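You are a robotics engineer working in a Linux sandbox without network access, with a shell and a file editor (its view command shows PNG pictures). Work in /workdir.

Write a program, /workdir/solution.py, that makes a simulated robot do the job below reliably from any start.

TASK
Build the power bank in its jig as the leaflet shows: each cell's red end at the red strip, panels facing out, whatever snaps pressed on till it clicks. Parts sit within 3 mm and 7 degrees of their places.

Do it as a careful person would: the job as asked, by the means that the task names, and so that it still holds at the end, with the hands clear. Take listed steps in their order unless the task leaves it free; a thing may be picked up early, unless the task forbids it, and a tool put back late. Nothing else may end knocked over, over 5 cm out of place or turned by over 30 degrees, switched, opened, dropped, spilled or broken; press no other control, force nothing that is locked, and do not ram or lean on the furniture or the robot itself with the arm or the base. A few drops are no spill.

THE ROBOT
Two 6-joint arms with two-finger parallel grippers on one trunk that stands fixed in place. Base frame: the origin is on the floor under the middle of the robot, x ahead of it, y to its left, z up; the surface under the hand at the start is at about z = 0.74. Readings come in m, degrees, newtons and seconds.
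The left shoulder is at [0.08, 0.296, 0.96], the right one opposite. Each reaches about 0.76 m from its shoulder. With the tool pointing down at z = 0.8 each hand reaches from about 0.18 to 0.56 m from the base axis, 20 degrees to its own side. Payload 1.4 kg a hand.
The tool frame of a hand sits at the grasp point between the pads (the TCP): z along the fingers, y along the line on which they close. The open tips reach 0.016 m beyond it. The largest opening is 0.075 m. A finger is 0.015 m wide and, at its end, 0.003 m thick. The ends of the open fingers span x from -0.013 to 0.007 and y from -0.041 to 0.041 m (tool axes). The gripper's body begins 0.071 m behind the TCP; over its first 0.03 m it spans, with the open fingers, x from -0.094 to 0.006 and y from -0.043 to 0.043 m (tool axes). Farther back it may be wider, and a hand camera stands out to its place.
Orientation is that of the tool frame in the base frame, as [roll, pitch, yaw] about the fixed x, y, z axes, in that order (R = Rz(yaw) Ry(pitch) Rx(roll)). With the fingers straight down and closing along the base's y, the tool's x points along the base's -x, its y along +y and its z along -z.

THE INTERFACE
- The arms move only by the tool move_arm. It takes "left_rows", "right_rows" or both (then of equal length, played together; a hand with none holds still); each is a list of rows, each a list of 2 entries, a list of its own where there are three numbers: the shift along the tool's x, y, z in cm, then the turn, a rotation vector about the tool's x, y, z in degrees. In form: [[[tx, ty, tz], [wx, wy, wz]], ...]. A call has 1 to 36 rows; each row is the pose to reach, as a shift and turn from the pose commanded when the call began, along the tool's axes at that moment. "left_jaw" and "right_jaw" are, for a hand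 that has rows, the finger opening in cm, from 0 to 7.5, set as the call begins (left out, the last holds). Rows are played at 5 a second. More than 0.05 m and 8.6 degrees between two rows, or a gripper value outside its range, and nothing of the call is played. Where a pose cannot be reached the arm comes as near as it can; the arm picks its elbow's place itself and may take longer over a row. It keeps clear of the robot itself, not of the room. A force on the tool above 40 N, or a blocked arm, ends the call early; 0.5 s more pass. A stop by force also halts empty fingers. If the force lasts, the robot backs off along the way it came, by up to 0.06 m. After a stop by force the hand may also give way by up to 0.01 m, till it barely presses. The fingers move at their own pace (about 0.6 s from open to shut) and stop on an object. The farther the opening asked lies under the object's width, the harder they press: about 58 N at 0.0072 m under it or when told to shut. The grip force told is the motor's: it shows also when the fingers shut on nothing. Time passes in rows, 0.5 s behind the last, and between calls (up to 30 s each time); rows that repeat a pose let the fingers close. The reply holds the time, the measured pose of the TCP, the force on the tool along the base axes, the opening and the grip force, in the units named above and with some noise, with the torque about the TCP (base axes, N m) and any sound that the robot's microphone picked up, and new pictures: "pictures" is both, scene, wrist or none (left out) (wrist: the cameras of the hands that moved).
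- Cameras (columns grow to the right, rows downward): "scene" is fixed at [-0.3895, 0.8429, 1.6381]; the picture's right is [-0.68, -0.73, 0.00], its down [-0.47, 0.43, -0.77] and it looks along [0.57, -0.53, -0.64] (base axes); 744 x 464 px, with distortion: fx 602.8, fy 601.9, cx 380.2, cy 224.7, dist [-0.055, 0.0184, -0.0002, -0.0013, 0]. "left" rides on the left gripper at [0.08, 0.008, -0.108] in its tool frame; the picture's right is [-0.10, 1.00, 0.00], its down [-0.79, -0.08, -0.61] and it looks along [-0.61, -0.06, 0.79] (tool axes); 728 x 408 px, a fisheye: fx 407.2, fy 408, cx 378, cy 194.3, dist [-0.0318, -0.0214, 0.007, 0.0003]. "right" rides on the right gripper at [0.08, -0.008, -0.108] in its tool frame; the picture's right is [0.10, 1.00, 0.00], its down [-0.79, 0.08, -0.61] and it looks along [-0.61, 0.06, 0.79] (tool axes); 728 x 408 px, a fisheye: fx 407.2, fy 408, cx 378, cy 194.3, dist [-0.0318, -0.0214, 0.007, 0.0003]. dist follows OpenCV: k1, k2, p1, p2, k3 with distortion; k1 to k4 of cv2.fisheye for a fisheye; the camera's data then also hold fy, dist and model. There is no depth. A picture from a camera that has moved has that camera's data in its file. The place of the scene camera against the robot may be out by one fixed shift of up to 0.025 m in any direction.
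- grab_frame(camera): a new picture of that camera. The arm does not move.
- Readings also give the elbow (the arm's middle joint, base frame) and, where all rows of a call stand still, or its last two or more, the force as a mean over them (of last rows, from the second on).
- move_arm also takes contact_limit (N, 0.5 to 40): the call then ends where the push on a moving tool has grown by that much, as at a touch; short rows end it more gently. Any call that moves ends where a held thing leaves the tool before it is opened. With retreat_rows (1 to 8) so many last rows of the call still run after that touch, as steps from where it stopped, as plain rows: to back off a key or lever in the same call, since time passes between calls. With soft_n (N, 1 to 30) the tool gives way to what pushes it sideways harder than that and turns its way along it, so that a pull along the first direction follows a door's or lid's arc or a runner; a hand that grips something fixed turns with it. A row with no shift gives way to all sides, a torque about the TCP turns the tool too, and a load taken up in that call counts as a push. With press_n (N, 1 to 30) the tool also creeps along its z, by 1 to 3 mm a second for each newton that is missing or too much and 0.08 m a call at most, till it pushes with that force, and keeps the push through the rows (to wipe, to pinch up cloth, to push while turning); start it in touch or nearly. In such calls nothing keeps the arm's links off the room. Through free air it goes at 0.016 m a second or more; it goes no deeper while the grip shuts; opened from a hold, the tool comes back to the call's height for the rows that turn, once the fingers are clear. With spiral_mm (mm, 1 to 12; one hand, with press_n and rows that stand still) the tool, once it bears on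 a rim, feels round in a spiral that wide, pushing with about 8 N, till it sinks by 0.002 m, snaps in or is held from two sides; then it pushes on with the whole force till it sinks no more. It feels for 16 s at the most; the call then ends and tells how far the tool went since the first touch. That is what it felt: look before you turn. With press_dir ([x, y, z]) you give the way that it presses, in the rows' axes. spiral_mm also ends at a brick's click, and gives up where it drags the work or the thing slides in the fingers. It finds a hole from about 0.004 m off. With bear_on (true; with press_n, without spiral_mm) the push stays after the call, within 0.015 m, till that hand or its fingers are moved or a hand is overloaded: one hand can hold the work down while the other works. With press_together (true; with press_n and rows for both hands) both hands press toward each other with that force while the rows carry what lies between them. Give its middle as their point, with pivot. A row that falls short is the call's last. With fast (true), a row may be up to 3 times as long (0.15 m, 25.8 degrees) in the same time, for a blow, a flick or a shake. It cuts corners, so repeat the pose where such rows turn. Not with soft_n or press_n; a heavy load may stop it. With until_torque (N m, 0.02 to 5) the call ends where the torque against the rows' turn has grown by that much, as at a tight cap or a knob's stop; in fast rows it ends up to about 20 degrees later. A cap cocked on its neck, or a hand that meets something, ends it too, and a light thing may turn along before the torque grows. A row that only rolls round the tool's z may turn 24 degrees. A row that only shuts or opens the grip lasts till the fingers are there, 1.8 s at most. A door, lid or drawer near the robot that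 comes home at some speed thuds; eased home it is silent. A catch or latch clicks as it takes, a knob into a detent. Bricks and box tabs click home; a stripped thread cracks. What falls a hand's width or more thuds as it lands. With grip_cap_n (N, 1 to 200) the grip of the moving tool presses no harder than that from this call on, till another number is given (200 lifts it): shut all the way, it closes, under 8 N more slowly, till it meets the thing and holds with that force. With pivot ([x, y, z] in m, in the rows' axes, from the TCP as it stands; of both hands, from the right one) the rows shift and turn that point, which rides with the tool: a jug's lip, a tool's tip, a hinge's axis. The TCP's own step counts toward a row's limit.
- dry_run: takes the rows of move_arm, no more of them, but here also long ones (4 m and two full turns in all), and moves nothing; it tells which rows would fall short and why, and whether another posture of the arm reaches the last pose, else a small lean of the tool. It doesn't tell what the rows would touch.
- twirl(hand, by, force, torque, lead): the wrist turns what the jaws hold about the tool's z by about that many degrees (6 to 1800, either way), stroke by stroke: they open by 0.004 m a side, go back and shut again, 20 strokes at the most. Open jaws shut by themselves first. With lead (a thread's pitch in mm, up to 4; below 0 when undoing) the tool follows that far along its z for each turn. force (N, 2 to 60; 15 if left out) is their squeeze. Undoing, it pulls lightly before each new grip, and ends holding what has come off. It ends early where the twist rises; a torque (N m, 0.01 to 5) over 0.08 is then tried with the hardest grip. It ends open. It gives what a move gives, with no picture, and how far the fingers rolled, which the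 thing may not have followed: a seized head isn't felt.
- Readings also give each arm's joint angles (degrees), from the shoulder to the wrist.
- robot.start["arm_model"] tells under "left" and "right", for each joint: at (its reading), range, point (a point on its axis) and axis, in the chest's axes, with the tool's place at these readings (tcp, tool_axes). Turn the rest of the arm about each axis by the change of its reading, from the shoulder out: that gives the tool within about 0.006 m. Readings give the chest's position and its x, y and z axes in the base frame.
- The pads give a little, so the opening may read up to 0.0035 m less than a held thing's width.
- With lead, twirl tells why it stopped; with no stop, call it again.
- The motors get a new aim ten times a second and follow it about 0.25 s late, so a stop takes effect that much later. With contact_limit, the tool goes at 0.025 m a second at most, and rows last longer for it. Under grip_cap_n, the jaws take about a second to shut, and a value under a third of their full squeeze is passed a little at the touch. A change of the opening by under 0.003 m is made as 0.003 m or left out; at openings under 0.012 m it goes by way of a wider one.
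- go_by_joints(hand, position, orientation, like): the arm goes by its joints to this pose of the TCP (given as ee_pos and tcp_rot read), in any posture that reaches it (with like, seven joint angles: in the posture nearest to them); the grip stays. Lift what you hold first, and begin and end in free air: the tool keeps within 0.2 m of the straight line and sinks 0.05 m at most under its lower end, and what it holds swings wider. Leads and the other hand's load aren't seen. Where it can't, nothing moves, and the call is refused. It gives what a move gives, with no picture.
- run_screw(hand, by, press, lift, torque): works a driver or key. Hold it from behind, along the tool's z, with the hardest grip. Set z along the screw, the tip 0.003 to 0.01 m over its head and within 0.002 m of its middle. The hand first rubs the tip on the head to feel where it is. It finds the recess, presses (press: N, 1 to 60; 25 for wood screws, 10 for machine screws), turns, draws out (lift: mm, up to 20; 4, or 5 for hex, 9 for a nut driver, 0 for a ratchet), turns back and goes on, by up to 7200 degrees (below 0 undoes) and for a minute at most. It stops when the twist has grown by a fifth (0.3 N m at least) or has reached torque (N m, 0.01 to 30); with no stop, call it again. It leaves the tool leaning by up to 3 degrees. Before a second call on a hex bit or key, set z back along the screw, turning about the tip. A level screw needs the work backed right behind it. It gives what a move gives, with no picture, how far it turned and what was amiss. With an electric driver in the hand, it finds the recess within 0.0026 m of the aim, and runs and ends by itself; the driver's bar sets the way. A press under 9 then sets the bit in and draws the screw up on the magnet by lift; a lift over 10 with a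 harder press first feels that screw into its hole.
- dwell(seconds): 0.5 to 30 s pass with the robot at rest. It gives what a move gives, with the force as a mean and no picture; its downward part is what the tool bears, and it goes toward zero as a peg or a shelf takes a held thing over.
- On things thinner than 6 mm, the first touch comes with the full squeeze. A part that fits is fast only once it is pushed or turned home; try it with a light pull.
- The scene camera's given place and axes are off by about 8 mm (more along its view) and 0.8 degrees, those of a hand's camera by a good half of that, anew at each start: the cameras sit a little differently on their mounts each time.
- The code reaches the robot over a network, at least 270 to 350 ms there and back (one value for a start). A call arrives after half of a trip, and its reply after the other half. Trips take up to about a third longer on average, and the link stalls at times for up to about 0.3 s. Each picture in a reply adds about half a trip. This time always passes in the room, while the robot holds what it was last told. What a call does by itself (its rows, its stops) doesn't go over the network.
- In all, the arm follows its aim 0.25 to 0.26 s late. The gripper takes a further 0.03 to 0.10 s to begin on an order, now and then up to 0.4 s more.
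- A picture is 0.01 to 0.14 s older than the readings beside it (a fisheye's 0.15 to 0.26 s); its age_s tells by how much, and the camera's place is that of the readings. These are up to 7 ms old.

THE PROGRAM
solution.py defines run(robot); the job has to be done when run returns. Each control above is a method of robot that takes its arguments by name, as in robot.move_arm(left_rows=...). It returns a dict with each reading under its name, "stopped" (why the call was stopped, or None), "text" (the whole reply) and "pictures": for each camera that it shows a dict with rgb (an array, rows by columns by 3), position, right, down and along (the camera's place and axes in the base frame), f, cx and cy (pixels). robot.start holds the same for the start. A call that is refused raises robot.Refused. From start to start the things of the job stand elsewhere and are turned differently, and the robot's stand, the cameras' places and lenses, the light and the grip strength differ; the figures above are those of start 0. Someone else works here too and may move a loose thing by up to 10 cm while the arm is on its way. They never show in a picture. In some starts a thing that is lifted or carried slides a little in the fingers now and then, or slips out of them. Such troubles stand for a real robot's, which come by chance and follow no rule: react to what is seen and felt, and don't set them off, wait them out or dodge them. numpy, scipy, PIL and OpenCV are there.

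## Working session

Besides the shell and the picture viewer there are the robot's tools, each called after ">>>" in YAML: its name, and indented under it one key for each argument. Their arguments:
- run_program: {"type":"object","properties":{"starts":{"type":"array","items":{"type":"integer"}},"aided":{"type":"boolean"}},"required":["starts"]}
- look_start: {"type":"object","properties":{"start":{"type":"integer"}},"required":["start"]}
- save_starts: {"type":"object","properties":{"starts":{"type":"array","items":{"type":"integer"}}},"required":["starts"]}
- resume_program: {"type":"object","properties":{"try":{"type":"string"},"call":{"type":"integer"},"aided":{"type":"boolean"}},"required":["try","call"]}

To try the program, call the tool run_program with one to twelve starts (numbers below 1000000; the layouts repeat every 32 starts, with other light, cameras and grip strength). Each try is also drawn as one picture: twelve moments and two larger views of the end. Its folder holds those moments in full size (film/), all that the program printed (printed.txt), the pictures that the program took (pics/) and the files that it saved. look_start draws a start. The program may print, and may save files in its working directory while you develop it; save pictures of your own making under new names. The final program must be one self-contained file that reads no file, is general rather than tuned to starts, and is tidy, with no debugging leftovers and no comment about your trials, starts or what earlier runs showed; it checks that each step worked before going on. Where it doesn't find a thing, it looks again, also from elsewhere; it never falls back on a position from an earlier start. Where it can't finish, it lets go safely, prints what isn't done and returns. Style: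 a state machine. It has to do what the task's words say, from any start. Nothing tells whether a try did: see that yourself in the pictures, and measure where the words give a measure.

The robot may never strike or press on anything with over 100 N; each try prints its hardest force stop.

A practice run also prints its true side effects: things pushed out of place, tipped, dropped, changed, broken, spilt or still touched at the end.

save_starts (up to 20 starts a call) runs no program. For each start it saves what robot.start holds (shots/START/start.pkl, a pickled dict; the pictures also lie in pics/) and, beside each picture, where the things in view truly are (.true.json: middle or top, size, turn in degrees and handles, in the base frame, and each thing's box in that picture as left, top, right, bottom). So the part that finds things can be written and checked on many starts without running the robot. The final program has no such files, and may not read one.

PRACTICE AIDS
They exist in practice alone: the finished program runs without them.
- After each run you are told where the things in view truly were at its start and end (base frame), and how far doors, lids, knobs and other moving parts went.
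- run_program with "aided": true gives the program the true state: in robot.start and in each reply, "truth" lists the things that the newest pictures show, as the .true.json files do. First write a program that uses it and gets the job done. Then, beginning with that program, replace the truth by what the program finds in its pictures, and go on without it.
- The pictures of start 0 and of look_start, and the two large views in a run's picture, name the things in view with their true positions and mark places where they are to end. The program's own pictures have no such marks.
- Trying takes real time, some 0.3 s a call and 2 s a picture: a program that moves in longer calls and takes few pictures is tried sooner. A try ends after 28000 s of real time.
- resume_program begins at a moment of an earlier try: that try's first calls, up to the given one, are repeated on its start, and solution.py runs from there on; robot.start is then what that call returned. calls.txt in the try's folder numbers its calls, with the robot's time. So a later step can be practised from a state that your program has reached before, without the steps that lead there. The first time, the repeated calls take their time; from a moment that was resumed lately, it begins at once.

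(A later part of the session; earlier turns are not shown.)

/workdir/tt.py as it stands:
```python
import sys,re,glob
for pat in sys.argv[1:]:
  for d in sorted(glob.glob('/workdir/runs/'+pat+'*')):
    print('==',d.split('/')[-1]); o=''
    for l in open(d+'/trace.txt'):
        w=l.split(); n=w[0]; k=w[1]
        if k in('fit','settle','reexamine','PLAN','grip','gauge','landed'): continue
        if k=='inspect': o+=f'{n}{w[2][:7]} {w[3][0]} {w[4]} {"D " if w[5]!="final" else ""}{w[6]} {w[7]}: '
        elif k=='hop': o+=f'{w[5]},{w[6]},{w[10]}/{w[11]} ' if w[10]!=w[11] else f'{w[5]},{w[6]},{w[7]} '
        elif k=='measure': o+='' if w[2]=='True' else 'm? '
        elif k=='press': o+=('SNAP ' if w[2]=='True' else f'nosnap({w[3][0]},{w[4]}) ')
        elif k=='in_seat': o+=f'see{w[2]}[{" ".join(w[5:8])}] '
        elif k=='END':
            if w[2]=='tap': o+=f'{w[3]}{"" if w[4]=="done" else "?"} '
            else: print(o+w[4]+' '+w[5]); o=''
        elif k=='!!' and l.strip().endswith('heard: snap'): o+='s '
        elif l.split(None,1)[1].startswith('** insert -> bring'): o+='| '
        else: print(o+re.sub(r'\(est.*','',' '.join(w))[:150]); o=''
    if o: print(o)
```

>>> run_program:
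  starts: [3,4,14,16,17,19,5,10,11,12,15,21]
  aided: true

```text
start 3: the program ran to its end; ended at 1807 s after 693 calls; force stops 0; side effects: none; picture: runs/021_start3/film.png
truly, at the start (base frame, m): black contact strip middle [0.483, 0.3, 0.757], turned -90.0 degrees; red contact strip middle [0.529, 0.3, 0.757], turned -90.0 degrees; white lamp panel middle [0.448, -0.23, 0.76], turned -96.0 degrees; orange port panel middle [0.443, -0.28, 0.76], turned -96.0 degrees; green circuit board middle [0.436, -0.344, 0.761], turned -96.0 degrees; green cell middle [0.35, 0.509, 0.749], turned -149.0 degrees; green cell middle [0.306, 0.373, 0.749], turned 71.0 degrees; green cell middle [0.409, 0.324, 0.758], turned -90.0 degrees; green cell middle [0.364, 0.251, 0.756], turned -100.0 degrees; green cell middle [0.409, 0.228, 0.758], turned -90.0 degrees; green cell middle [0.433, 0.177, 0.76], turned 136.0 degrees; charge display middle [0.301, -0.354, 0.747], turned 71.0 degrees; yellow cell bar middle [0.51, -0.357, 0.758], turned -96.0 degrees; yellow cell bar middle [0.558, -0.362, 0.758], turned -96.0 degrees; power bank lid middle [0.591, -0.005, 0.762], turned -90.0 degrees; red lamp button middle [0.53, -0.159, 0.745], turned -11.0 degrees
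truly, at the end (base frame, m): black contact strip middle [0.387, 0.008, 0.758], turned 90.0 degrees; red contact strip middle [0.457, 0.008, 0.758], turned -90.0 degrees; white lamp panel middle [0.423, 0.094, 0.761], turned -90.0 degrees; orange port panel middle [0.422, -0.114, 0.762], turned -90.0 degrees; green circuit board middle [0.421, -0.089, 0.758], turned -90.0 degrees; green cell middle [0.422, 0.063, 0.758], turned -90.0 degrees; green cell middle [0.422, -0.048, 0.758], turned -90.0 degrees; green cell middle [0.422, -0.003, 0.758], turned -90.0 degrees; green cell middle [0.422, -0.026, 0.758], turned 90.0 degrees; green cell middle [0.422, 0.041, 0.758], turned -90.0 degrees; green cell middle [0.422, 0.019, 0.758], turned -90.0 degrees; charge display middle [0.421, -0.08, 0.764], turned 90.0 degrees; yellow cell bar middle [0.406, 0.008, 0.772], turned 90.0 degrees; yellow cell bar middle [0.439, 0.006, 0.774], turned 90.0 degrees; power bank lid middle [0.591, -0.005, 0.762], turned -90.0 degrees; red lamp button middle [0.53, -0.159, 0.745], turned -11.0 degrees
Not done: bar, bar, lid, button, 1 placed but not snapped

start 4: the program ran to its end; ended at 687 s after 259 calls; force stops 0; side effects: none; picture: runs/021_start4/film.png
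truly, at the start (base frame, m): black contact strip middle [0.485, 0.351, 0.757], turned -88.0 degrees; red contact strip middle [0.53, 0.352, 0.757], turned -88.0 degrees; white lamp panel middle [0.415, -0.142, 0.76], turned -93.0 degrees; orange port panel middle [0.412, -0.192, 0.76], turned -93.0 degrees; green circuit board middle [0.409, -0.257, 0.761], turned -93.0 degrees; green cell middle [0.304, 0.435, 0.749], turned -67.0 degrees; green cell middle [0.417, 0.435, 0.757], turned 126.0 degrees; green cell middle [0.398, 0.379, 0.76], turned -101.0 degrees; green cell middle [0.383, 0.323, 0.758], turned 90.0 degrees; green cell middle [0.413, 0.276, 0.758], turned -88.0 degrees; green cell middle [0.428, 0.204, 0.756], turned -167.0 degrees; charge display middle [0.227, -0.312, 0.747], turned -138.0 degrees; yellow cell bar middle [0.484, -0.265, 0.758], turned -93.0 degrees; yellow cell bar middle [0.532, -0.267, 0.758], turned -93.0 degrees; power bank lid middle [0.58, 0.015, 0.762], turned -113.0 degrees; red lamp button middle [0.477, -0.435, 0.745], turned -154.0 degrees
truly, at the end (base frame, m): black contact strip middle [0.388, 0.059, 0.758], turned 90.0 degrees; red contact strip middle [0.458, 0.059, 0.758], turned -90.0 degrees; white lamp panel middle [0.415, -0.142, 0.76], turned -93.0 degrees; orange port panel middle [0.412, -0.192, 0.76], turned -93.0 degrees; green circuit board middle [0.409, -0.257, 0.761], turned -93.0 degrees; green cell middle [0.423, 0.115, 0.758], turned -90.0 degrees; green cell middle [0.423, 0.025, 0.758], turned -90.0 degrees; green cell middle [0.423, 0.07, 0.758], turned -90.0 degrees; green cell middle [0.378, 0.343, 0.749], turned 4.0 degrees; green cell middle [0.423, 0.092, 0.758], turned -90.0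 degrees; green cell middle [0.424, 0.048, 0.758], turned -90.0 degrees; charge display middle [0.227, -0.312, 0.747], turned -138.0 degrees; yellow cell bar middle [0.484, -0.265, 0.758], turned -93.0 degrees; yellow cell bar middle [0.532, -0.267, 0.758], turned -93.0 degrees; power bank lid middle [0.58, 0.015, 0.762], turned -113.0 degrees; red lamp button middle [0.477, -0.435, 0.745], turned -154.0 degrees
Not done: cell, cell, cell, cell, cell, cell, circuit board, display, lamp panel, port panel, bar, bar, lid, button, 5 placed but not snapped

start 14: the program ran to its end; ended at 1506 s after 573 calls; force stops 0; side effects: none; picture: runs/021_start14/film.png
truly, at the start (base frame, m): black contact strip middle [0.531, 0.4, 0.757], turned -73.0 degrees; red contact strip middle [0.574, 0.414, 0.757], turned -73.0 degrees; white lamp panel middle [0.374, -0.196, 0.76], turned -85.0 degrees; orange port panel middle [0.379, -0.246, 0.76], turned -85.0 degrees; green circuit board middle [0.385, -0.31, 0.761], turned -85.0 degrees; green cell middle [0.47, 0.593, 0.749], turned -124.0 degrees; green cell middle [0.438, 0.447, 0.758], turned -73.0 degrees; green cell middle [0.412, 0.386, 0.757], turned 127.0 degrees; green cell middle [0.198, 0.209, 0.749], turned -148.0 degrees; green cell middle [0.482, 0.309, 0.758], turned -73.0 degrees; green cell middle [0.263, 0.118, 0.749], turned -80.0 degrees; charge display middle [0.58, -0.071, 0.747], turned -70.0 degrees; yellow cell bar middle [0.46, -0.308, 0.758], turned -85.0 degrees; yellow cell bar middle [0.508, -0.304, 0.758], turned -85.0 degrees; power bank lid middle [0.6, 0.092, 0.762], turned -109.0 degrees; red lamp button middle [0.331, -0.032, 0.745], turned -91.0 degrees
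truly, at the end (base frame, m): white lamp panel middle [0.423, 0.143, 0.761], turned -90.0 degrees; orange port panel middle [0.423, -0.064, 0.761], turned -90.0 degrees; power bank lid middle [0.423, 0.039, 0.782], turned -90.0 degrees; red lamp button middle [0.423, 0.117, 0.783], turned 169.0 degrees; kit board middle [0.437, -0.31, 0.748], turned -85.0 degrees; cell board middle [0.511, 0.394, 0.747], turned -73.0 degrees
The power bank is built.

start 16: the program ran to its end; ended at 953 s after 351 calls; force stops 0; side effects: none; picture: runs/021_start16/film.png
truly, at the start (base frame, m): black contact strip middle [0.534, 0.298, 0.757], turned -88.0 degrees; red contact strip middle [0.58, 0.299, 0.757], turned -88.0 degrees; white lamp panel middle [0.394, -0.198, 0.76], turned -78.0 degrees; orange port panel middle [0.405, -0.247, 0.76], turned -78.0 degrees; green circuit board middle [0.418, -0.31, 0.761], turned -78.0 degrees; green cell middle [0.226, 0.366, 0.749], turned 65.0 degrees; green cell middle [0.458, 0.368, 0.758], turned -88.0 degrees; green cell middle [0.519, 0.302, 0.757], turned -6.0 degrees; green cell middle [0.402, 0.271, 0.754], turned -90.0 degrees; green cell middle [0.486, 0.198, 0.757], turned -107.0 degrees; green cell middle [0.314, 0.162, 0.749], turned -92.0 degrees; charge display middle [0.422, -0.473, 0.747], turned -49.0 degrees; yellow cell bar middle [0.493, -0.3, 0.758], turned -78.0 degrees; yellow cell bar middle [0.54, -0.289, 0.758], turned -78.0 degrees; power bank lid middle [0.578, -0.01, 0.762], turned -82.0 degrees; red lamp button middle [0.228, -0.404, 0.745], turned 31.0 degrees
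truly, at the end (base frame, m): black contact strip middle [0.387, 0.007, 0.758], turned -90.0 degrees; red contact strip middle [0.457, 0.0, 0.763], turned -90.0 degrees; white lamp panel middle [0.394, -0.198, 0.76], turned -78.0 degrees; orange port panel middle [0.405, -0.247, 0.76], turned -78.0 degrees; green circuit board middle [0.418, -0.31, 0.761], turned -78.0 degrees; green cell middle [0.226, 0.366, 0.749], turned 65.0 degrees; green cell middle [0.422, -0.027, 0.758], turned 90.0 degrees; green cell middle [0.422, 0.04, 0.758], turned -90.0 degrees; green cell middle [0.421, -0.004, 0.758], turned -90.0 degrees; green cell middle [0.422, 0.019, 0.758], turned -90.0 degrees; charge display middle [0.422, -0.473, 0.747], turned -49.0 degrees; yellow cell bar middle [0.493, -0.3, 0.758], turned -78.0 degrees; yellow cell bar middle [0.54, -0.289, 0.758], turned -78.0 degrees; power bank lid middle [0.578, -0.01, 0.762], turned -82.0 degrees; red lamp button middle [0.228, -0.404, 0.745], turned 31.0 degrees; kit board middle [0.472, -0.304, 0.748], turned -78.0 degrees
Not done: cell, cell, cell, cell, cell, cell, circuit board, display, lamp panel, port panel, bar, bar, lid, button, 5 placed but not snapped

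start 17: the program ran to its end; ended at 1495 s after 582 calls; force stops 0; side effects: none; picture: runs/021_start17/film.png
truly, at the start (base frame, m): black contact strip middle [0.533, 0.3, 0.757], turned -90.0 degrees; red contact strip middle [0.579, 0.3, 0.757], turned -90.0 degrees; white lamp panel middle [0.472, -0.193, 0.76], turned -90.0 degrees; orange port panel middle [0.472, -0.243, 0.76], turned -90.0 degrees; green circuit board middle [0.472, -0.308, 0.761], turned -90.0 degrees; green cell middle [0.383, 0.512, 0.749], turned 155.0 degrees; green cell middle [0.292, 0.265, 0.749], turned 33.0 degrees; green cell middle [0.449, 0.343, 0.757], turned -89.0 degrees; green cell middle [0.362, 0.322, 0.749], turned -43.0 degrees; green cell middle [0.459, 0.228, 0.758], turned -90.0 degrees; green cell middle [0.446, 0.132, 0.752], turned -119.0 degrees; charge display middle [0.337, -0.338, 0.747], turned -177.0 degrees; yellow cell bar middle [0.547, -0.314, 0.758], turned -90.0 degrees; yellow cell bar middle [0.595, -0.314, 0.758], turned -90.0 degrees; power bank lid middle [0.625, -0.034, 0.762], turned 88.0 degrees; red lamp button middle [0.294, -0.25, 0.745], turned 168.0 degrees
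truly, at the end (base frame, m): black contact strip middle [0.438, 0.007, 0.758], turned 90.0 degrees; red contact strip middle [0.507, 0.009, 0.758], turned -90.0 degrees; white lamp panel middle [0.472, 0.093, 0.761], turned -89.0 degrees; orange port panel middle [0.473, -0.114, 0.761], turned -90.0 degrees; green circuit board middle [0.472, -0.09, 0.758], turned -90.0 degrees; green cell middle [0.472, 0.019, 0.758], turned -90.0 degrees; green cell middle [0.472, -0.048, 0.758], turned -90.0 degrees; green cell middle [0.472, -0.025, 0.758], turned -90.0 degrees; green cell middle [0.472, 0.063, 0.758], turned -90.0 degrees; green cell middle [0.472, 0.041, 0.758], turned -90.0 degrees; green cell middle [0.472, -0.003, 0.758], turned -90.0 degrees; charge display middle [0.472, -0.081, 0.764], turned -90.0 degrees; yellow cell bar middle [0.456, 0.008, 0.77], turned -90.0 degrees; yellow cell bar middle [0.488, 0.008, 0.77], turned 90.0 degrees; power bank lid middle [0.472, -0.01, 0.782], turned -90.0 degrees; red lamp button middle [0.472, 0.068, 0.783], turned 72.0 degrees
The power bank is built.

start 19: the program ran to its end; ended at 1187 s after 481 calls; force stops 0; side effects: none; picture: runs/021_start19/film.png
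truly, at the start (base frame, m): black contact strip middle [0.566, 0.273, 0.757], turned -97.0 degrees; red contact strip middle [0.612, 0.267, 0.757], turned -97.0 degrees; white lamp panel middle [0.445, -0.207, 0.76], turned -79.0 degrees; orange port panel middle [0.454, -0.256, 0.76], turned -79.0 degrees; green circuit board middle [0.466, -0.32, 0.761], turned -79.0 degrees; green cell middle [0.22, 0.401, 0.749], turned 73.0 degrees; green cell middle [0.502, 0.354, 0.758], turned -97.0 degrees; green cell middle [0.481, 0.306, 0.76], turned 60.0 degrees; green cell middle [0.49, 0.259, 0.758], turned -97.0 degrees; green cell middle [0.484, 0.211, 0.758], turned -97.0 degrees; green cell middle [0.289, 0.15, 0.749], turned 162.0 degrees; charge display middle [0.323, -0.332, 0.747], turned -84.0 degrees; yellow cell bar middle [0.541, -0.311, 0.758], turned -79.0 degrees; yellow cell bar middle [0.588, -0.302, 0.758], turned -79.0 degrees; power bank lid middle [0.595, -0.008, 0.762], turned -110.0 degrees; red lamp button middle [0.275, -0.118, 0.745], turned -80.0 degrees
truly, at the end (base frame, m): black contact strip middle [0.387, 0.007, 0.758], turned -90.0 degrees; red contact strip middle [0.456, 0.007, 0.758], turned -90.0 degrees; white lamp panel middle [0.422, 0.093, 0.761], turned -90.0 degrees; orange port panel middle [0.422, -0.114, 0.761], turned -90.0 degrees; green circuit board middle [0.421, -0.09, 0.758], turned -90.0 degrees; green cell middle [0.421, -0.026, 0.758], turned -90.0 degrees; green cell middle [0.421, 0.04, 0.758], turned -90.0 degrees; green cell middle [0.421, -0.048, 0.758], turned -90.0 degrees; green cell middle [0.421, -0.004, 0.758], turned 90.0 degrees; green cell middle [0.421, 0.063, 0.758], turned -90.0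 degrees; green cell middle [0.421, 0.018, 0.758], turned -90.0 degrees; charge display middle [0.421, -0.081, 0.764], turned -90.0 degrees; yellow cell bar middle [0.405, 0.007, 0.77], turned 90.0 degrees; yellow cell bar middle [0.437, 0.007, 0.77], turned -89.0 degrees; power bank lid middle [0.421, -0.011, 0.782], turned -90.0 degrees; red lamp button middle [0.421, 0.067, 0.783], turned 176.0 degrees
The power bank is built.

start 5: the program ran to its end; ended at 1080 s after 435 calls; force stops 0; side effects: none; picture: runs/021_start5/film.png
truly, at the start (base frame, m): black contact strip middle [0.516, 0.381, 0.757], turned -90.0 degrees; red contact strip middle [0.562, 0.38, 0.757], turned -90.0 degrees; white lamp panel middle [0.453, -0.185, 0.76], turned -87.0 degrees; orange port panel middle [0.456, -0.235, 0.76], turned -87.0 degrees; green circuit board middle [0.459, -0.3, 0.761], turned -87.0 degrees; green cell middle [0.455, 0.532, 0.755], turned -13.0 degrees; green cell middle [0.304, 0.356, 0.749], turned 3.0 degrees; green cell middle [0.442, 0.405, 0.758], turned -90.0 degrees; green cell middle [0.395, 0.381, 0.756], turned 108.0 degrees; green cell middle [0.419, 0.264, 0.76], turned 167.0 degrees; green cell middle [0.278, 0.165, 0.749], turned -163.0 degrees; charge display middle [0.354, -0.188, 0.747], turned 150.0 degrees; yellow cell bar middle [0.534, -0.301, 0.758], turned -87.0 degrees; yellow cell bar middle [0.582, -0.299, 0.758], turned -87.0 degrees; power bank lid middle [0.59, 0.09, 0.762], turned -72.0 degrees; red lamp button middle [0.497, -0.406, 0.753], turned 85.0 degrees
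truly, at the end (base frame, m): white lamp panel middle [0.423, 0.143, 0.761], turned -90.0 degrees; orange port panel middle [0.401, -0.093, 0.75], turned 130.0 degrees; green circuit board middle [0.423, -0.039, 0.758], turned -90.0 degrees; power bank lid middle [0.423, 0.04, 0.782], turned -90.0 degrees; red lamp button middle [0.423, 0.119, 0.785], turned 158.0 degrees; cell board middle [0.497, 0.381, 0.747], turned -90.0 degrees; kit board middle [0.513, -0.302, 0.748], turned -87.0 degrees
The power bank is built.

start 10: the program ran to its end; ended at 1472 s after 587 calls; force stops 0; side effects: none; picture: runs/021_start10/film.png
truly, at the start (base frame, m): black contact strip middle [0.599, 0.318, 0.757], turned -80.0 degrees; red contact strip middle [0.644, 0.326, 0.757], turned -80.0 degrees; white lamp panel middle [0.501, -0.203, 0.76], turned -89.0 degrees; orange port panel middle [0.502, -0.253, 0.76], turned -89.0 degrees; green circuit board middle [0.504, -0.318, 0.761], turned -89.0 degrees; green cell middle [0.471, 0.419, 0.758], turned -101.0 degrees; green cell middle [0.513, 0.376, 0.758], turned -80.0 degrees; green cell middle [0.359, 0.295, 0.749], turned 29.0 degrees; green cell middle [0.53, 0.281, 0.758], turned -80.0 degrees; green cell middle [0.268, 0.085, 0.749], turned 79.0 degrees; green cell middle [0.587, 0.197, 0.757], turned -156.0 degrees; charge display middle [0.47, -0.401, 0.755], turned 26.0 degrees; yellow cell bar middle [0.579, -0.322, 0.758], turned -89.0 degrees; yellow cell bar middle [0.627, -0.321, 0.758], turned -89.0 degrees; power bank lid middle [0.623, -0.042, 0.762], turned 87.0 degrees; red lamp button middle [0.592, -0.53, 0.745], turned -7.0 degrees
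truly, at the end (base frame, m): black contact strip middle [0.438, 0.008, 0.758], turned 90.0 degrees; red contact strip middle [0.508, 0.009, 0.758], turned -90.0 degrees; white lamp panel middle [0.473, 0.094, 0.761], turned -90.0 degrees; orange port panel middle [0.473, -0.112, 0.761], turned -90.0 degrees; green circuit board middle [0.473, -0.088, 0.758], turned -90.0 degrees; green cell middle [0.473, -0.024, 0.758], turned -90.0 degrees; green cell middle [0.473, 0.064, 0.758], turned -90.0 degrees; green cell middle [0.473, 0.042, 0.758], turned -90.0 degrees; green cell middle [0.473, -0.002, 0.758], turned -90.0 degrees; green cell middle [0.473, 0.02, 0.758], turned -90.0 degrees; green cell middle [0.473, -0.047, 0.758], turned -90.0 degrees; charge display middle [0.473, -0.079, 0.764], turned 89.0 degrees; yellow cell bar middle [0.457, 0.009, 0.77], turned 90.0 degrees; yellow cell bar middle [0.489, 0.009, 0.77], turned 90.0 degrees; power bank lid middle [0.473, -0.009, 0.782], turned -90.0 degrees; red lamp button middle [0.473, 0.069, 0.783], turned -1.0 degrees
The power bank is built.

start 11: the program ran to its end; ended at 1656 s after 628 calls; force stops 0; side effects: none; picture: runs/021_start11/film.png
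truly, at the start (base frame, m): black contact strip middle [0.596, 0.415, 0.757], turned -71.0 degrees; red contact strip middle [0.64, 0.43, 0.757], turned -71.0 degrees; white lamp panel middle [0.459, -0.1, 0.76], turned -90.0 degrees; orange port panel middle [0.459, -0.15, 0.76], turned -90.0 degrees; green circuit board middle [0.459, -0.215, 0.761], turned -90.0 degrees; green cell middle [0.525, 0.545, 0.756], turned 33.0 degrees; green cell middle [0.503, 0.46, 0.758], turned -71.0 degrees; green cell middle [0.296, 0.38, 0.749], turned 29.0 degrees; green cell middle [0.534, 0.369, 0.758], turned -71.0 degrees; green cell middle [0.549, 0.324, 0.758], turned -71.0 degrees; green cell middle [0.352, 0.19, 0.749], turned 13.0 degrees; charge display middle [0.339, -0.144, 0.747], turned 72.0 degrees; yellow cell bar middle [0.534, -0.22, 0.758], turned -90.0 degrees; yellow cell bar middle [0.582, -0.22, 0.758], turned -90.0 degrees; power bank lid middle [0.641, 0.078, 0.762], turned -103.0 degrees; red lamp button middle [0.713, -0.293, 0.745], turned 173.0 degrees
truly, at the end (base frame, m): orange port panel middle [0.473, -0.012, 0.761], turned -90.0 degrees; power bank lid middle [0.473, 0.091, 0.782], turned -90.0 degrees; red lamp button middle [0.742, -0.294, 0.745], turned -161.0 degrees; cell board middle [0.577, 0.408, 0.747], turned -71.0 degrees
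Not done: button

start 12: the program ran to its end; ended at 1131 s after 450 calls; force stops 0; side effects: none; picture: runs/021_start12/film.png
truly, at the start (base frame, m): black contact strip middle [0.567, 0.376, 0.757], turned -91.0 degrees; red contact strip middle [0.613, 0.375, 0.757], turned -91.0 degrees; white lamp panel middle [0.468, -0.109, 0.76], turned -82.0 degrees; orange port panel middle [0.475, -0.158, 0.76], turned -82.0 degrees; green circuit board middle [0.485, -0.223, 0.761], turned -82.0 degrees; green cell middle [0.355, 0.515, 0.749], turned -12.0 degrees; green cell middle [0.424, 0.448, 0.753], turned -89.0 degrees; green cell middle [0.485, 0.371, 0.757], turned 180.0 degrees; green cell middle [0.306, 0.344, 0.749], turned 9.0 degrees; green cell middle [0.493, 0.305, 0.758], turned -91.0 degrees; green cell middle [0.551, 0.262, 0.757], turned 100.0 degrees; charge display middle [0.558, -0.341, 0.755], turned -109.0 degrees; yellow cell bar middle [0.56, -0.217, 0.758], turned -82.0 degrees; yellow cell bar middle [0.607, -0.209, 0.758], turned -82.0 degrees; power bank lid middle [0.619, 0.078, 0.762], turned -89.0 degrees; red lamp button middle [0.305, -0.232, 0.745], turned 92.0 degrees
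truly, at the end (base frame, m): white lamp panel middle [0.473, 0.193, 0.761], turned -90.0 degrees; orange port panel middle [0.473, -0.013, 0.761], turned -90.0 degrees; power bank lid middle [0.473, 0.09, 0.782], turned -90.0 degrees; red lamp button middle [0.473, 0.168, 0.783], turned 87.0 degrees; cell board middle [0.547, 0.376, 0.747], turned -91.0 degrees
The power bank is built.

start 15: the program ran to its end; ended at 2358 s after 623 calls; force stops 0; side effects: none; picture: runs/021_start15/film.png
truly, at the start (base frame, m): black contact strip middle [0.594, 0.387, 0.757], turned -95.0 degrees; red contact strip middle [0.64, 0.383, 0.757], turned -95.0 degrees; white lamp panel middle [0.471, -0.195, 0.76], turned -88.0 degrees; orange port panel middle [0.473, -0.245, 0.76], turned -88.0 degrees; green circuit board middle [0.475, -0.31, 0.761], turned -88.0 degrees; green cell middle [0.538, 0.551, 0.754], turned 13.0 degrees; green cell middle [0.454, 0.595, 0.749], turned 109.0 degrees; green cell middle [0.523, 0.418, 0.758], turned -95.0 degrees; green cell middle [0.289, 0.295, 0.749], turned -24.0 degrees; green cell middle [0.455, 0.315, 0.754], turned 65.0 degrees; green cell middle [0.44, 0.279, 0.753], turned -79.0 degrees; charge display middle [0.653, -0.073, 0.747], turned 32.0 degrees; yellow cell bar middle [0.55, -0.312, 0.758], turned -88.0 degrees; yellow cell bar middle [0.598, -0.311, 0.758], turned -88.0 degrees; power bank lid middle [0.635, 0.082, 0.762], turned -93.0 degrees; red lamp button middle [0.368, -0.008, 0.745], turned 106.0 degrees
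truly, at the end (base frame, m): black contact strip middle [0.437, 0.059, 0.758], turned -90.0 degrees; red contact strip middle [0.507, 0.059, 0.758], turned -90.0 degrees; white lamp panel middle [0.472, -0.195, 0.76], turned -89.0 degrees; orange port panel middle [0.473, -0.245, 0.76], turned -88.0 degrees; green circuit board middle [0.472, -0.039, 0.758], turned -89.0 degrees; green cell middle [0.472, 0.025, 0.758], turned 90.0 degrees; green cell middle [0.472, 0.003, 0.758], turned -90.0 degrees; green cell middle [0.472, 0.048, 0.758], turned -90.0 degrees; green cell middle [0.472, 0.114, 0.758], turned -90.0 degrees; green cell middle [0.472, 0.07, 0.758], turned 90.0 degrees; green cell middle [0.472, 0.092, 0.758], turned -90.0 degrees; charge display middle [0.472, -0.03, 0.764], turned -90.0 degrees; yellow cell bar middle [0.55, -0.312, 0.758], turned -88.0 degrees; yellow cell bar middle [0.598, -0.311, 0.758], turned -88.0 degrees; power bank lid middle [0.635, 0.082, 0.762], turned -93.0 degrees; red lamp button middle [0.368, -0.008, 0.745], turned 106.0 degrees
Not done: display, lamp panel, port panel, bar, bar, lid, button

start 21: the program ran to its end; ended at 2604 s after 1002 calls; force stops 4, the hardest at 51 N; side effects: none; picture: runs/021_start21/film.png
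truly, at the start (base frame, m): black contact strip middle [0.591, 0.406, 0.757], turned -91.0 degrees; red contact strip middle [0.637, 0.405, 0.757], turned -91.0 degrees; white lamp panel middle [0.459, -0.148, 0.76], turned -95.0 degrees; orange port panel middle [0.455, -0.197, 0.76], turned -95.0 degrees; green circuit board middle [0.449, -0.262, 0.761], turned -95.0 degrees; green cell middle [0.429, 0.483, 0.749], turned 56.0 degrees; green cell middle [0.279, 0.456, 0.749], turned 12.0 degrees; green cell middle [0.528, 0.439, 0.76], turned 103.0 degrees; green cell middle [0.417, 0.232, 0.749], turned 138.0 degrees; green cell middle [0.459, 0.292, 0.754], turned 85.0 degrees; green cell middle [0.5, 0.251, 0.749], turned 86.0 degrees; charge display middle [0.571, -0.092, 0.747], turned 61.0 degrees; yellow cell bar middle [0.524, -0.274, 0.758], turned -95.0 degrees; yellow cell bar middle [0.572, -0.278, 0.758], turned -95.0 degrees; power bank lid middle [0.739, 0.043, 0.762], turned -92.0 degrees; red lamp button middle [0.352, 0.125, 0.745], turned 81.0 degrees
truly, at the end (base frame, m): white lamp panel middle [0.523, 0.192, 0.761], turned -90.0 degrees; orange port panel middle [0.523, -0.015, 0.761], turned -90.0 degrees; power bank lid middle [0.523, 0.089, 0.782], turned -90.0 degrees; red lamp button middle [0.523, 0.167, 0.783], turned 30.0 degrees; cell board middle [0.572, 0.406, 0.747], turned -91.0 degrees; kit board middle [0.503, -0.27, 0.748], turned -95.0 degrees
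The power bank is built.
```

```bash
cd /workdir && python3 tt.py 021_start3 021_start4 021_start16 021_start5 | cut -c1-420
```

```text
== 021_start3
[14] overview 419.2 -10.3 740.0 trays 2 missing [] 37s
[15]red_str l c0.5 r0 p0: -1.7,-5.7,8.4/8.3 1.0,0.7,6.9/7.6 0.3,-0.2,6.4/6.8 0.1,0.0,6.1/6.5 -0.7,0.3,2.4/2.3 see0.64[-0.4 0.2 2.3] done t=115
[35]black_s l c0.5 r0 p0: 1.1,5.0,7.9/8.8 -0.7,0.4,1.9/2.6 see0.53[-0.1 0.2 1.3] done t=159
[52]cell l c0.8 r-1 p-1: 1.3,0.6,4.9 open t=199
[70]cell l c0.7 r-1 p-2: 1.3,1.1,5.4 open t=232
[85]cell l c0.9 r0 p-3: 1.0,0.8,6.9 open t=276
[106]cell l c0.7 r-1 p0: 0.0,1.6,6.6 open t=313
[126]cell r c2.1 r-20 p-14: -0.1,2.1,6.1 open t=370
[146]cell l c3.8 D r0 p0: [158]cell r c0.8 r0 p-2: 0.3,0.5,5.1 open t=449
s SNAP cell s SNAP cell s SNAP cell s SNAP cell s SNAP cell s SNAP cell [212]circuit r c0.6 r0 p0: 1.7,0.7,3.1/3.2 -0.2,0.8,3.4 -0.2,0.6,3.3/3.4 1.0,-2.0,3.6/3.3 -0.4,0.3,3.3 -0.5,-0.5,3.2 -1.4,0.1,3.0/3.1 | 2.6,-0.4,2.9/3.0 0.2,0.8,2.8/3.0 0.1,0.0,3.0/3.2 -1.7,-0.4,-1.7/-1.5 see0.46[0.0 -0.2 -0.3] done t=598
[245]display r c0.5 r0 p8: -0.8,-0.1,-0.5 s SNAP done t=641
[266]lamp_pa r c0.7 r0 p21: -3.3,2.1,10.1/10.2 0.8,-2.1,10.5/10.3 -0.4,0.9,2.8/2.9 see0.73[-0.3 -0.3 0.7] done t=683
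[285]port_pa r c0.3 r0 p0: 2.0,1.3,11.1/11.2 -0.2,1.3,11.4/11.7 1.1,-0.7,11.9/11.7 0.0,0.3,10.8 -0.7,-0.7,1.3/1.2 see0.43[1.8 -1.4 2.3] done t=732
[306]bar r c0.0 r0 p0: m? m? m? -2.1,4.5,1.1/1.5 1.2,0.3,0.8/1.4 -0.8,2.7,1.7/1.2 0.9,-0.0,0.8/1.4 -0.1,-0.0,1.2/1.5 -3.1,0.8,1.7/0.9 -2.6,0.3,1.6/1.1 | m? m? m? -0.2,3.8,1.6/1.9 1.2,-0.3,1.2/2.1 -0.1,1.8,2.0/2.3 0.3,0.5,1.3/1.8 0.2,-1.1,1.5/2.0 -0.1,1.6,2.3/2.0 -1.6,1.0,2.0/1.7 | m? m? m? -0.7,5.4,2.0/1.7 0.9,1.1,1.2/1.4 -0.8,2.3,1.7/1.1 0.6,-0.5,0.8/1.3 -1.1,0.6,1.5/1.2 0.9,-2.6,0.9/1.7 -1.7,-0.6,0.4/0.9 | m? m? m?
[378]bar r c0.1 r0 p0: m? m? m? 0.0,5.8,3.8/3.0 3.2,0.0,3.2/3.9 0.3,3.5,3.3/2.7 2.1,-0.0,2.8/3.5 -0.6,2.1,3.6/3.0 0.1,0.8,3.3/3.2 -0.4,0.3,3.6/3.2 | m? m? m? 0.8,4.9,4.4/4.2 4.0,-0.1,4.2/5.5 0.7,3.0,5.0/4.6 1.6,0.3,5.1/5.8 -0.4,2.4,5.1/4.7 1.2,0.5,4.8/5.0 0.7,-0.4,5.1/5.5 | m? m? m? -0.1,4.8,4.5/3.9 1.7,-0.5,3.9/5.0 0.9,0.3,4.6/4.5 -0.1,0.6,4.6/4.8 -0.3,0.7,4.6/4.2 -1.3,0.8,4.9/4.3 1.5,-2.6,4.0/4.8 | m? m? -0.9,2.9,6
[458] ** put_aside -> bring setbacks 2.5 true 438 3 778 y90 t1 
m? m? m? 0.6,3.0,4.2/3.4 0.5,0.0,4.2/4.5 -0.0,3.7,3.9/3.1 0.2,-1.5,3.6/3.8 -0.7,0.6,4.1/3.5 0.9,-0.4,4.2/4.3 -2.2,1.6,3.7/3.2 | m? m? m? -0.2,3.8,3.7/3.3 -0.1,3.5,3.9/3.2 2.1,0.5,4.0/4.1 0.1,-0.1,4.2/4.0 -0.7,1.1,4.2/4.0 -0.5,-0.8,4.2/4.0 -2.6,1.2,4.2/3.1 | m? m? m? -1.6,2.9,3.1/3.3 1.5,-0.2,3.9/4.3 3.0,-0.4,4.3/4.5 -2.9,2.3,4.2/2.9 -0.5,2.8,3.8/3.1 -1.7,1.8,4.0/3.3 1.9,-2.5,4.2/3.9 | m? m? m? 0.4,5.5,3.9/3.4 3.5,0.8
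[530] ** put_aside -> bring setbacks 5.0 true 436 3 777 y90 t1 
m? m? m? -1.4,3.6,3.5/3.1 -0.0,-0.6,3.8/4.0 -1.4,2.2,3.6/2.6 0.5,1.5,4.0/3.6 -1.9,0.9,4.1/3.1 2.5,-4.4,3.5/4.1 1.1,0.1,3.9/3.6 | m? m? m? -1.2,4.6,3.4/2.9 1.2,-1.0,3.7/4.5 -2.5,0.9,3.9/3.0 -1.1,-1.2,3.7/3.9 2.4,-0.3,4.3/4.2 0.5,3.1,3.6/3.4 -1.7,3.0,3.8/2.8 | m? m? m? -0.1,6.8,4.0/3.1 -0.2,4.8,4.1/3.6 3.1,-0.9,3.4/4.4 0.1,0.8,3.6/3.9 -1.3,1.1,3.6/3.2 2.4,-1.6,3.4/3.8 -0.0,1.0,3.7 | m? m? m? 0.1,3.2,3.8/3.1 1.8,1.0,4.1
[603] ** put_aside -> bring setbacks 7.5 true 440 6 777 y90 t0 
m? m? m? -0.1,5.7,3.9/3.4 3.1,1.1,3.7/4.2 -2.4,2.4,4.4/4.0 2.1,0.5,3.7/4.5 -0.4,1.8,4.3/4.0 1.0,-0.8,3.9/4.3 -2.6,1.1,3.6/2.8 | m? m? m? -0.3,5.2,3.7/3.1 0.6,1.2,3.9/4.1 0.9,-0.5,3.5/4.2 -2.9,1.8,3.6/3.2 0.1,-0.9,3.7/3.9 -0.9,-0.2,3.7/3.5 2.9,-2.1,3.6/3.7 | m? m? m? -1.4,5.0,3.2/3.1 1.1,-0.1,3.1/4.0 -1.3,1.5,3.5 -0.8,-0.1,3.3/3.4 -3.9,0.4,3.7/3.0 0.7,-1.3,3.3/3.8 -1.6,-0.3,2.6/2.7 | m? m? m? -1.5,4.2,3.8/3.3 -0.3,2.8
[675] ** put_aside -> bring setbacks 10.0 true 438 5 777 y89 t1 
m? m? m? 0.4,3.4,4.1/3.3 2.2,-1.4,4.7/4.6 0.1,1.4,4.3/3.5 -1.6,1.4,4.1/3.5 -0.2,-0.7,4.3 3.0,-2.0,4.4/4.7 0.3,0.8,4.4/3.9 [689] ** insert -> give_up setbacks 10.5 true 440 6 777 y90 t0 
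[692] ** give_up -> finish setbacks 10.5 true 439 6 774 y90 t2 
== 021_start4
[14] overview 418.7 39.5 740.0 trays 2 missing [] 38s
[15]red_str l c0.5 r0 p0: -1.1,-6.4,9.3/8.9 3.2,-0.2,8.2/8.9 0.6,-1.8,8.8/8.6 3.1,-0.9,7.8/8.3 0.2,0.3,8.2/8.5 -0.9,-0.4,8.7 -0.3,1.3,8.0/8.4 | -1.6,-6.0,8.8/8.5 1.8,-0.1,3.7/4.0 see0.66[0.7 -0.2 0.5] done t=136
[45]black_s l c0.5 r0 p0: 0.4,3.7,7.9/8.1 -0.5,0.1,2.1/2.6 see0.63[0.3 -0.6 1.0] done t=194
[64]cell l c0.8 r0 p-1: 0.3,0.5,5.7 open t=229
[77] ** plan -> search setbacks 1.0
[78] ** search -> plan setbacks 1.0
[79]cell l c0.7 r1 p-1: 0.3,0.2,4.9 open t=268
[92] ** plan -> search setbacks 1.0
[93] ** search -> plan setbacks 1.0
[94]cell l c0.8 r-4 p-4: 0.9,0.8,5.5 open t=313
[113]cell l c1.1 r-1 p-8: 0.7,1.3,7.1 open t=351
[133]cell l c5.8 D r1 p-2: [140] ** take -> plan setbacks 1.0 true 383 322 758 y90 t22 
[141]cell l c4.0 D r-5 p0: [154]cell l c0.7 r0 p-2: -0.6,0.3,4.9 open t=449
[169]cell l c6.0 D r4 p22: [180] !! left hand out of reach, approached as far as the arm can: row 1 (row 1: the arm can't take that pose from this posture; short by 0.0 m and 4.
[180] ** HALTED a pose is out of reach
[180] ** recover -> plan setbacks 1.0 true 378 343 749 y4 t160 
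[184]cell l c0.8 r0 p-4: [190] ** take -> plan setbacks 2.0 true 371 343 749 y4 t151 
[191]cell l c2.2 r0 p19: [196] !! stopped in row 4 (left hand): the held thing left the tool; the commanded pose is now the measured one
[196] ** HALTED stopped in row 4 (left hand): the held thing left the tool; the commanded pose is now the measured one
[197] ** recover -> search setbacks 4.0
[200] ** search -> plan setbacks 4.0
[201]cell l c0.8 r0 p-8: [207] ** take -> plan setbacks 5.0 true 378 343 749 y4 t157 
[208]cell l c2.2 r0 p18: [218] ** take -> plan setbacks 6.0 true 378 343 749 y3 t153 
[219]cell l c3.8 D r0 p-12: [226] ** take -> plan setbacks 7.0 true 372 343 749 y4 t169 
[227]cell l c4.1 r0 p-3: [233] ** take -> plan setbacks 8.0 true 372 343 749 y4 t171 
[234]cell l c4.5 r0 p33: [240] !! stopped in row 4 (left hand): the held thing left the tool; the commanded pose is now the measured one
[240] ** HALTED stopped in row 4 (left hand): the held thing left the tool; the commanded pose is now the measured one
[241] ** recover -> search setbacks 10.0
[244] ** search -> plan setbacks 10.0
[245]cell l c0.8 r0 p-4: [251] !! stopped in row 3 (left hand): the held thing left the tool; the commanded pose is now the measured one
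[251] ** HALTED stopped in row 3 (left hand): the held thing left the tool; the commanded pose is now the measured one
[258] ** give_up -> finish setbacks 11.0 true 378 343 749 y4 t135 
== 021_start16
[14] overview 418.7 -9.9 740.0 trays 2 missing [] 35s
[16]red_str l c0.5 r0 p0: -1.1,-5.2,7.8/7.9 1.8,0.2,7.0/7.8 1.6,0.6,7.1/8.1 1.4,-0.2,7.3/8.3 0.0,0.9,6.4/7.2 -0.3,1.1,6.9/7.7 -0.5,1.5,6.9/7.5 | -1.2,-6.2,8.3 2.3,1.1,7.0/8.3 1.8,0.9,6.6/7.7 0.5,1.4,6.9/7.5 -0.6,0.1,7.8/8.2 -0.2,1.5,6.9/7.5 -0.9,3.1,9.7/9.6 | -1.7,-4.4,8.2/7.6 1.2,1.6,8.1/8.2 2.4,0.7,7.4/7.7 -0.4,-1.3,8.0/7.6 0.8,0.2,8.0/7.6 0.7,1.6,7.9/7.5 -0.2,1.1,7.7/7.3 | -1.6,-4.5,8.1/7.1 1.7,-0.6,7.0/6.4 0.1,0.
[79] ** put_aside -> bring setbacks 2.5 true 458 0 766 y-90 t0 
-3.3,-5.8,9.4/7.5 1.1,2.2,10.9/10.2 -0.8,0.7,8.1/7.3 -1.0,0.5,8.1/6.9 0.7,2.1,11.0/10.0 -0.0,0.2,8.0/6.5 0.4,0.7,7.5/6.5 | -5.6,-6.2,9.7/6.6 0.5,1.7,7.0/6.3 0.4,1.3,6.4/5.7 -0.5,1.4,6.5/5.5 -0.3,0.9,6.9/5.7 -0.5,1.1,6.5/5.6 -1.2,1.6,6.2/5.0 | -3.7,-6.2,9.6/7.5 0.4,2.7,11.9/11.1 -1.4,0.4,7.3/5.9 1.1,1.9,11.9/10.9 -0.4,0.6,6.8/5.6 0.2,0.5,6.1/5.9 -0.5,0.3,6.1/5.7 | -1.6,-4.2,9.2/7.6 1.2,1.5,6.5/5.9 0.6,0.9,6.2/5.6 0.1,
[137] ** put_aside -> bring setbacks 5.0 true 460 2 771 y-90 t2 
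-2.0,-6.4,9.9/8.5 2.6,0.7,6.7 0.1,0.1,7.9/6.4 1.2,0.6,6.4 0.9,1.5,6.6/6.9 0.2,1.2,6.0 -0.6,1.2,6.0 | -3.4,-5.6,10.4/8.7 0.1,1.1,6.2/5.7 1.1,3.0,11.8/10.8 0.1,2.0,7.3/6.2 -0.6,2.0,6.9/6.2 -1.3,2.4,6.6/5.9 -1.8,2.3,7.3/6.1 | -3.2,-6.2,10.2/7.0 2.5,1.9,6.4/6.1 0.1,2.0,11.8/11.0 -0.7,2.2,11.4/10.1 1.1,2.5,11.9/11.1 0.1,1.8,11.4/9.6 1.0,1.5,7.8/6.5 | -1.6,-3.1,8.8/7.1 0.5,2.7,11.5/10.6 0.7,-0.4,7.7/6.4 0.5,2.0,11.2/9.9 -0
[196] ** put_aside -> bring setbacks 7.5 true 458 1 765 y-90 t2 
-3.4,-6.3,10.5/8.7 1.6,1.1,6.0/6.6 0.7,1.3,12.0/11.6 -0.5,0.8,6.5/5.9 -0.9,2.2,11.9/11.8 -2.3,0.5,7.2/6.1 -5.4,-0.9,10.2/8.0 | -2.8,-7.2,10.0/8.2 2.8,1.6,5.8/6.0 1.5,1.0,6.1/5.8 1.3,1.3,5.4/5.8 1.2,1.1,5.7/5.9 0.2,1.9,5.5/5.6 -0.2,0.3,5.6/5.3 | -1.7,-3.5,9.1/8.0 0.7,1.5,5.7/5.1 -0.7,2.1,6.4/5.5 -0.4,1.8,6.0/5.4 1.3,2.9,11.1/10.5 0.9,1.9,5.1/4.8 see0.72[0.6 -0.5 1.9] done t=643
[239]black_s l c1.5 r5 p0: 1.5,5.2,8.1/8.7 -0.7,-0.4,6.2/6.3 -0.4,-0.1,6.3/6.4 0.4,-0.0,1.2/1.6 see0.00[0.0 0.0 0.0] see0.71[0.9 0.3 0.2] done t=720
[259]cell l c0.8 r1 p-2: 1.9,2.9,15.7 0.2,0.1,5.0 open t=759
[276]cell l c0.7 r1 p9: -0.2,0.6,4.0 open t=790
[290]cell l c0.7 r1 p-1: -0.2,0.2,4.5 open t=821
[304] ** plan -> search setbacks 1.0
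[305] ** search -> plan setbacks 1.0
[305] ** plan -> search setbacks 2.0
[306] ** search -> plan setbacks 2.0
[307]cell l c0.9 r5 p-1: 0.3,0.7,4.5 open t=868
[323]cell l c0.9 r0 p7: 2.5,0.7,5.4 open t=908
[340] ** plan -> search setbacks 1.0
[341] ** search -> plan setbacks 1.0
[341] ** plan -> search setbacks 2.0
[342] ** search -> plan setbacks 2.0
[342] ** plan -> search setbacks 3.0
[343] ** search -> plan setbacks 3.0
[343] ** plan -> search setbacks 4.0
[344] ** search -> plan setbacks 4.0
[344] ** plan -> search setbacks 5.0
[345] ** search -> plan setbacks 5.0
[345] ** plan -> search setbacks 6.0
[346] ** search -> plan setbacks 6.0
[346] ** plan -> search setbacks 7.0
[347] ** search -> plan setbacks 7.0
[347] ** plan -> search setbacks 8.0
[348] ** search -> plan setbacks 8.0
[348] ** plan -> search setbacks 9.0
[349] ** search -> plan setbacks 9.0
[349] ** plan -> search setbacks 10.0
[350] ** search -> plan setbacks 10.0
[350] ** plan -> give_up setbacks 11.0
[350] ** give_up -> finish setbacks 11.0
== 021_start5
[14] overview 420.0 39.7 740.0 trays 2 missing [] 39s
[15]red_str l c0.5 r0 p0: 0.3,-5.1,11.3/11.2 1.9,1.1,9.1/10.0 0.2,0.2,2.9/3.3 see0.67[0.4 -0.1 0.7] done t=115
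[37]black_s l c0.5 r0 p0: 2.6,5.6,7.0/7.9 1.1,0.0,1.3/1.8 see0.52[0.2 -0.6 0.5] done t=163
[58]cell l c0.8 r0 p-1: 1.3,-0.4,6.8 open t=210
[75]cell l c0.7 r0 p12: 0.7,-0.3,6.7 open t=249
[93]cell l c0.7 r-1 p0: [100] !! stopped in row 9 (left hand): the held thing left the tool; the commanded pose is now the measured one
[100] ** HALTED stopped in row 9 (left hand): the held thing left the tool; the commanded pose is now the measured one
[101] ** recover -> search setbacks 2.0
[104] ** search -> plan setbacks 2.0
[105]cell l c0.7 r0 p-1: -1.2,-1.6,15.1 0.4,0.6,5.8 open t=313
[120]cell l c0.7 r0 p-2: 0.0,0.0,4.7 open t=350
[139]cell l c0.7 r0 p-12: 0.8,-0.2,7.2 open t=392
[159]cell l c0.8 r-1 p0: 0.9,-0.5,7.2 open t=442
s SNAP cell s SNAP cell s SNAP cell s SNAP cell s SNAP cell s SNAP cell [222]circuit r c0.6 r0 p0: 2.0,-0.4,4.1/4.3 -0.1,0.0,4.1/4.3 0.1,0.9,3.7/4.0 0.8,-0.3,4.1/4.3 -0.7,-0.3,3.9/4.1 1.6,-0.1,4.2 -0.6,0.8,3.8/3.9 | 4.8,-3.8,5.3/5.1 -1.4,1.5,-0.1/0.2 see0.43[-0.3 0.7 0.1] done t=596
[249]display r c0.5 r0 p8: -0.2,0.2,0.2 s SNAP done t=640
[267]lamp_pa r c1.9 r0 p28: -6.6,3.9,9.2/10.1 0.8,0.0,0.8/1.1 see0.76[1.7 -0.7 0.6] done t=683
[288]port_pa r c0.3 r0 p0: 3.5,-3.2,11.7/11.5 -0.7,0.9,10.8/11.3 0.5,-2.1,11.6/11.5 -0.2,0.0,10.9/11.1 0.5,-0.4,2.6/2.7 see0.48[1.7 -0.2 -0.0] done t=732
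[310]bar r c0.1 r0 p7: -1.3,3.1,3.3/3.7 -0.0,0.9,2.0/1.8 open t=784
[327]bar r c0.4 r5 p14: m? m? -1.4,5.1,2.4/2.7 1.0,0.3,1.8/2.7 -1.7,0.9,0.9/0.6 open t=839
s SNAP bar s SNAP bar [362]lid l c0.6 r10 p14: m? m? 3.7,7.7,7.2 3.6,7.7,7.5 4.0,7.1,7.9 4.1,7.5,6.8 4.7,7.0,7.3 4.7,7.2,7.4 | m? m? m? 3.0,1.1,-2.0 s SNAP done t=968
[404]button r c1.3 r0 p23: 4.4,-1.5,5.0 -0.4,0.7,5.4/5.3 0.4,-0.4,5.2/5.1 -0.6,0.1,5.2/5.1 -1.0,2.8,5.7/5.6 0.1,0.9,5.7/5.6 1.2,-1.6,5.2 | 4.8,-0.2,5.6 0.0,-0.2,2.1 s done t=1072
```

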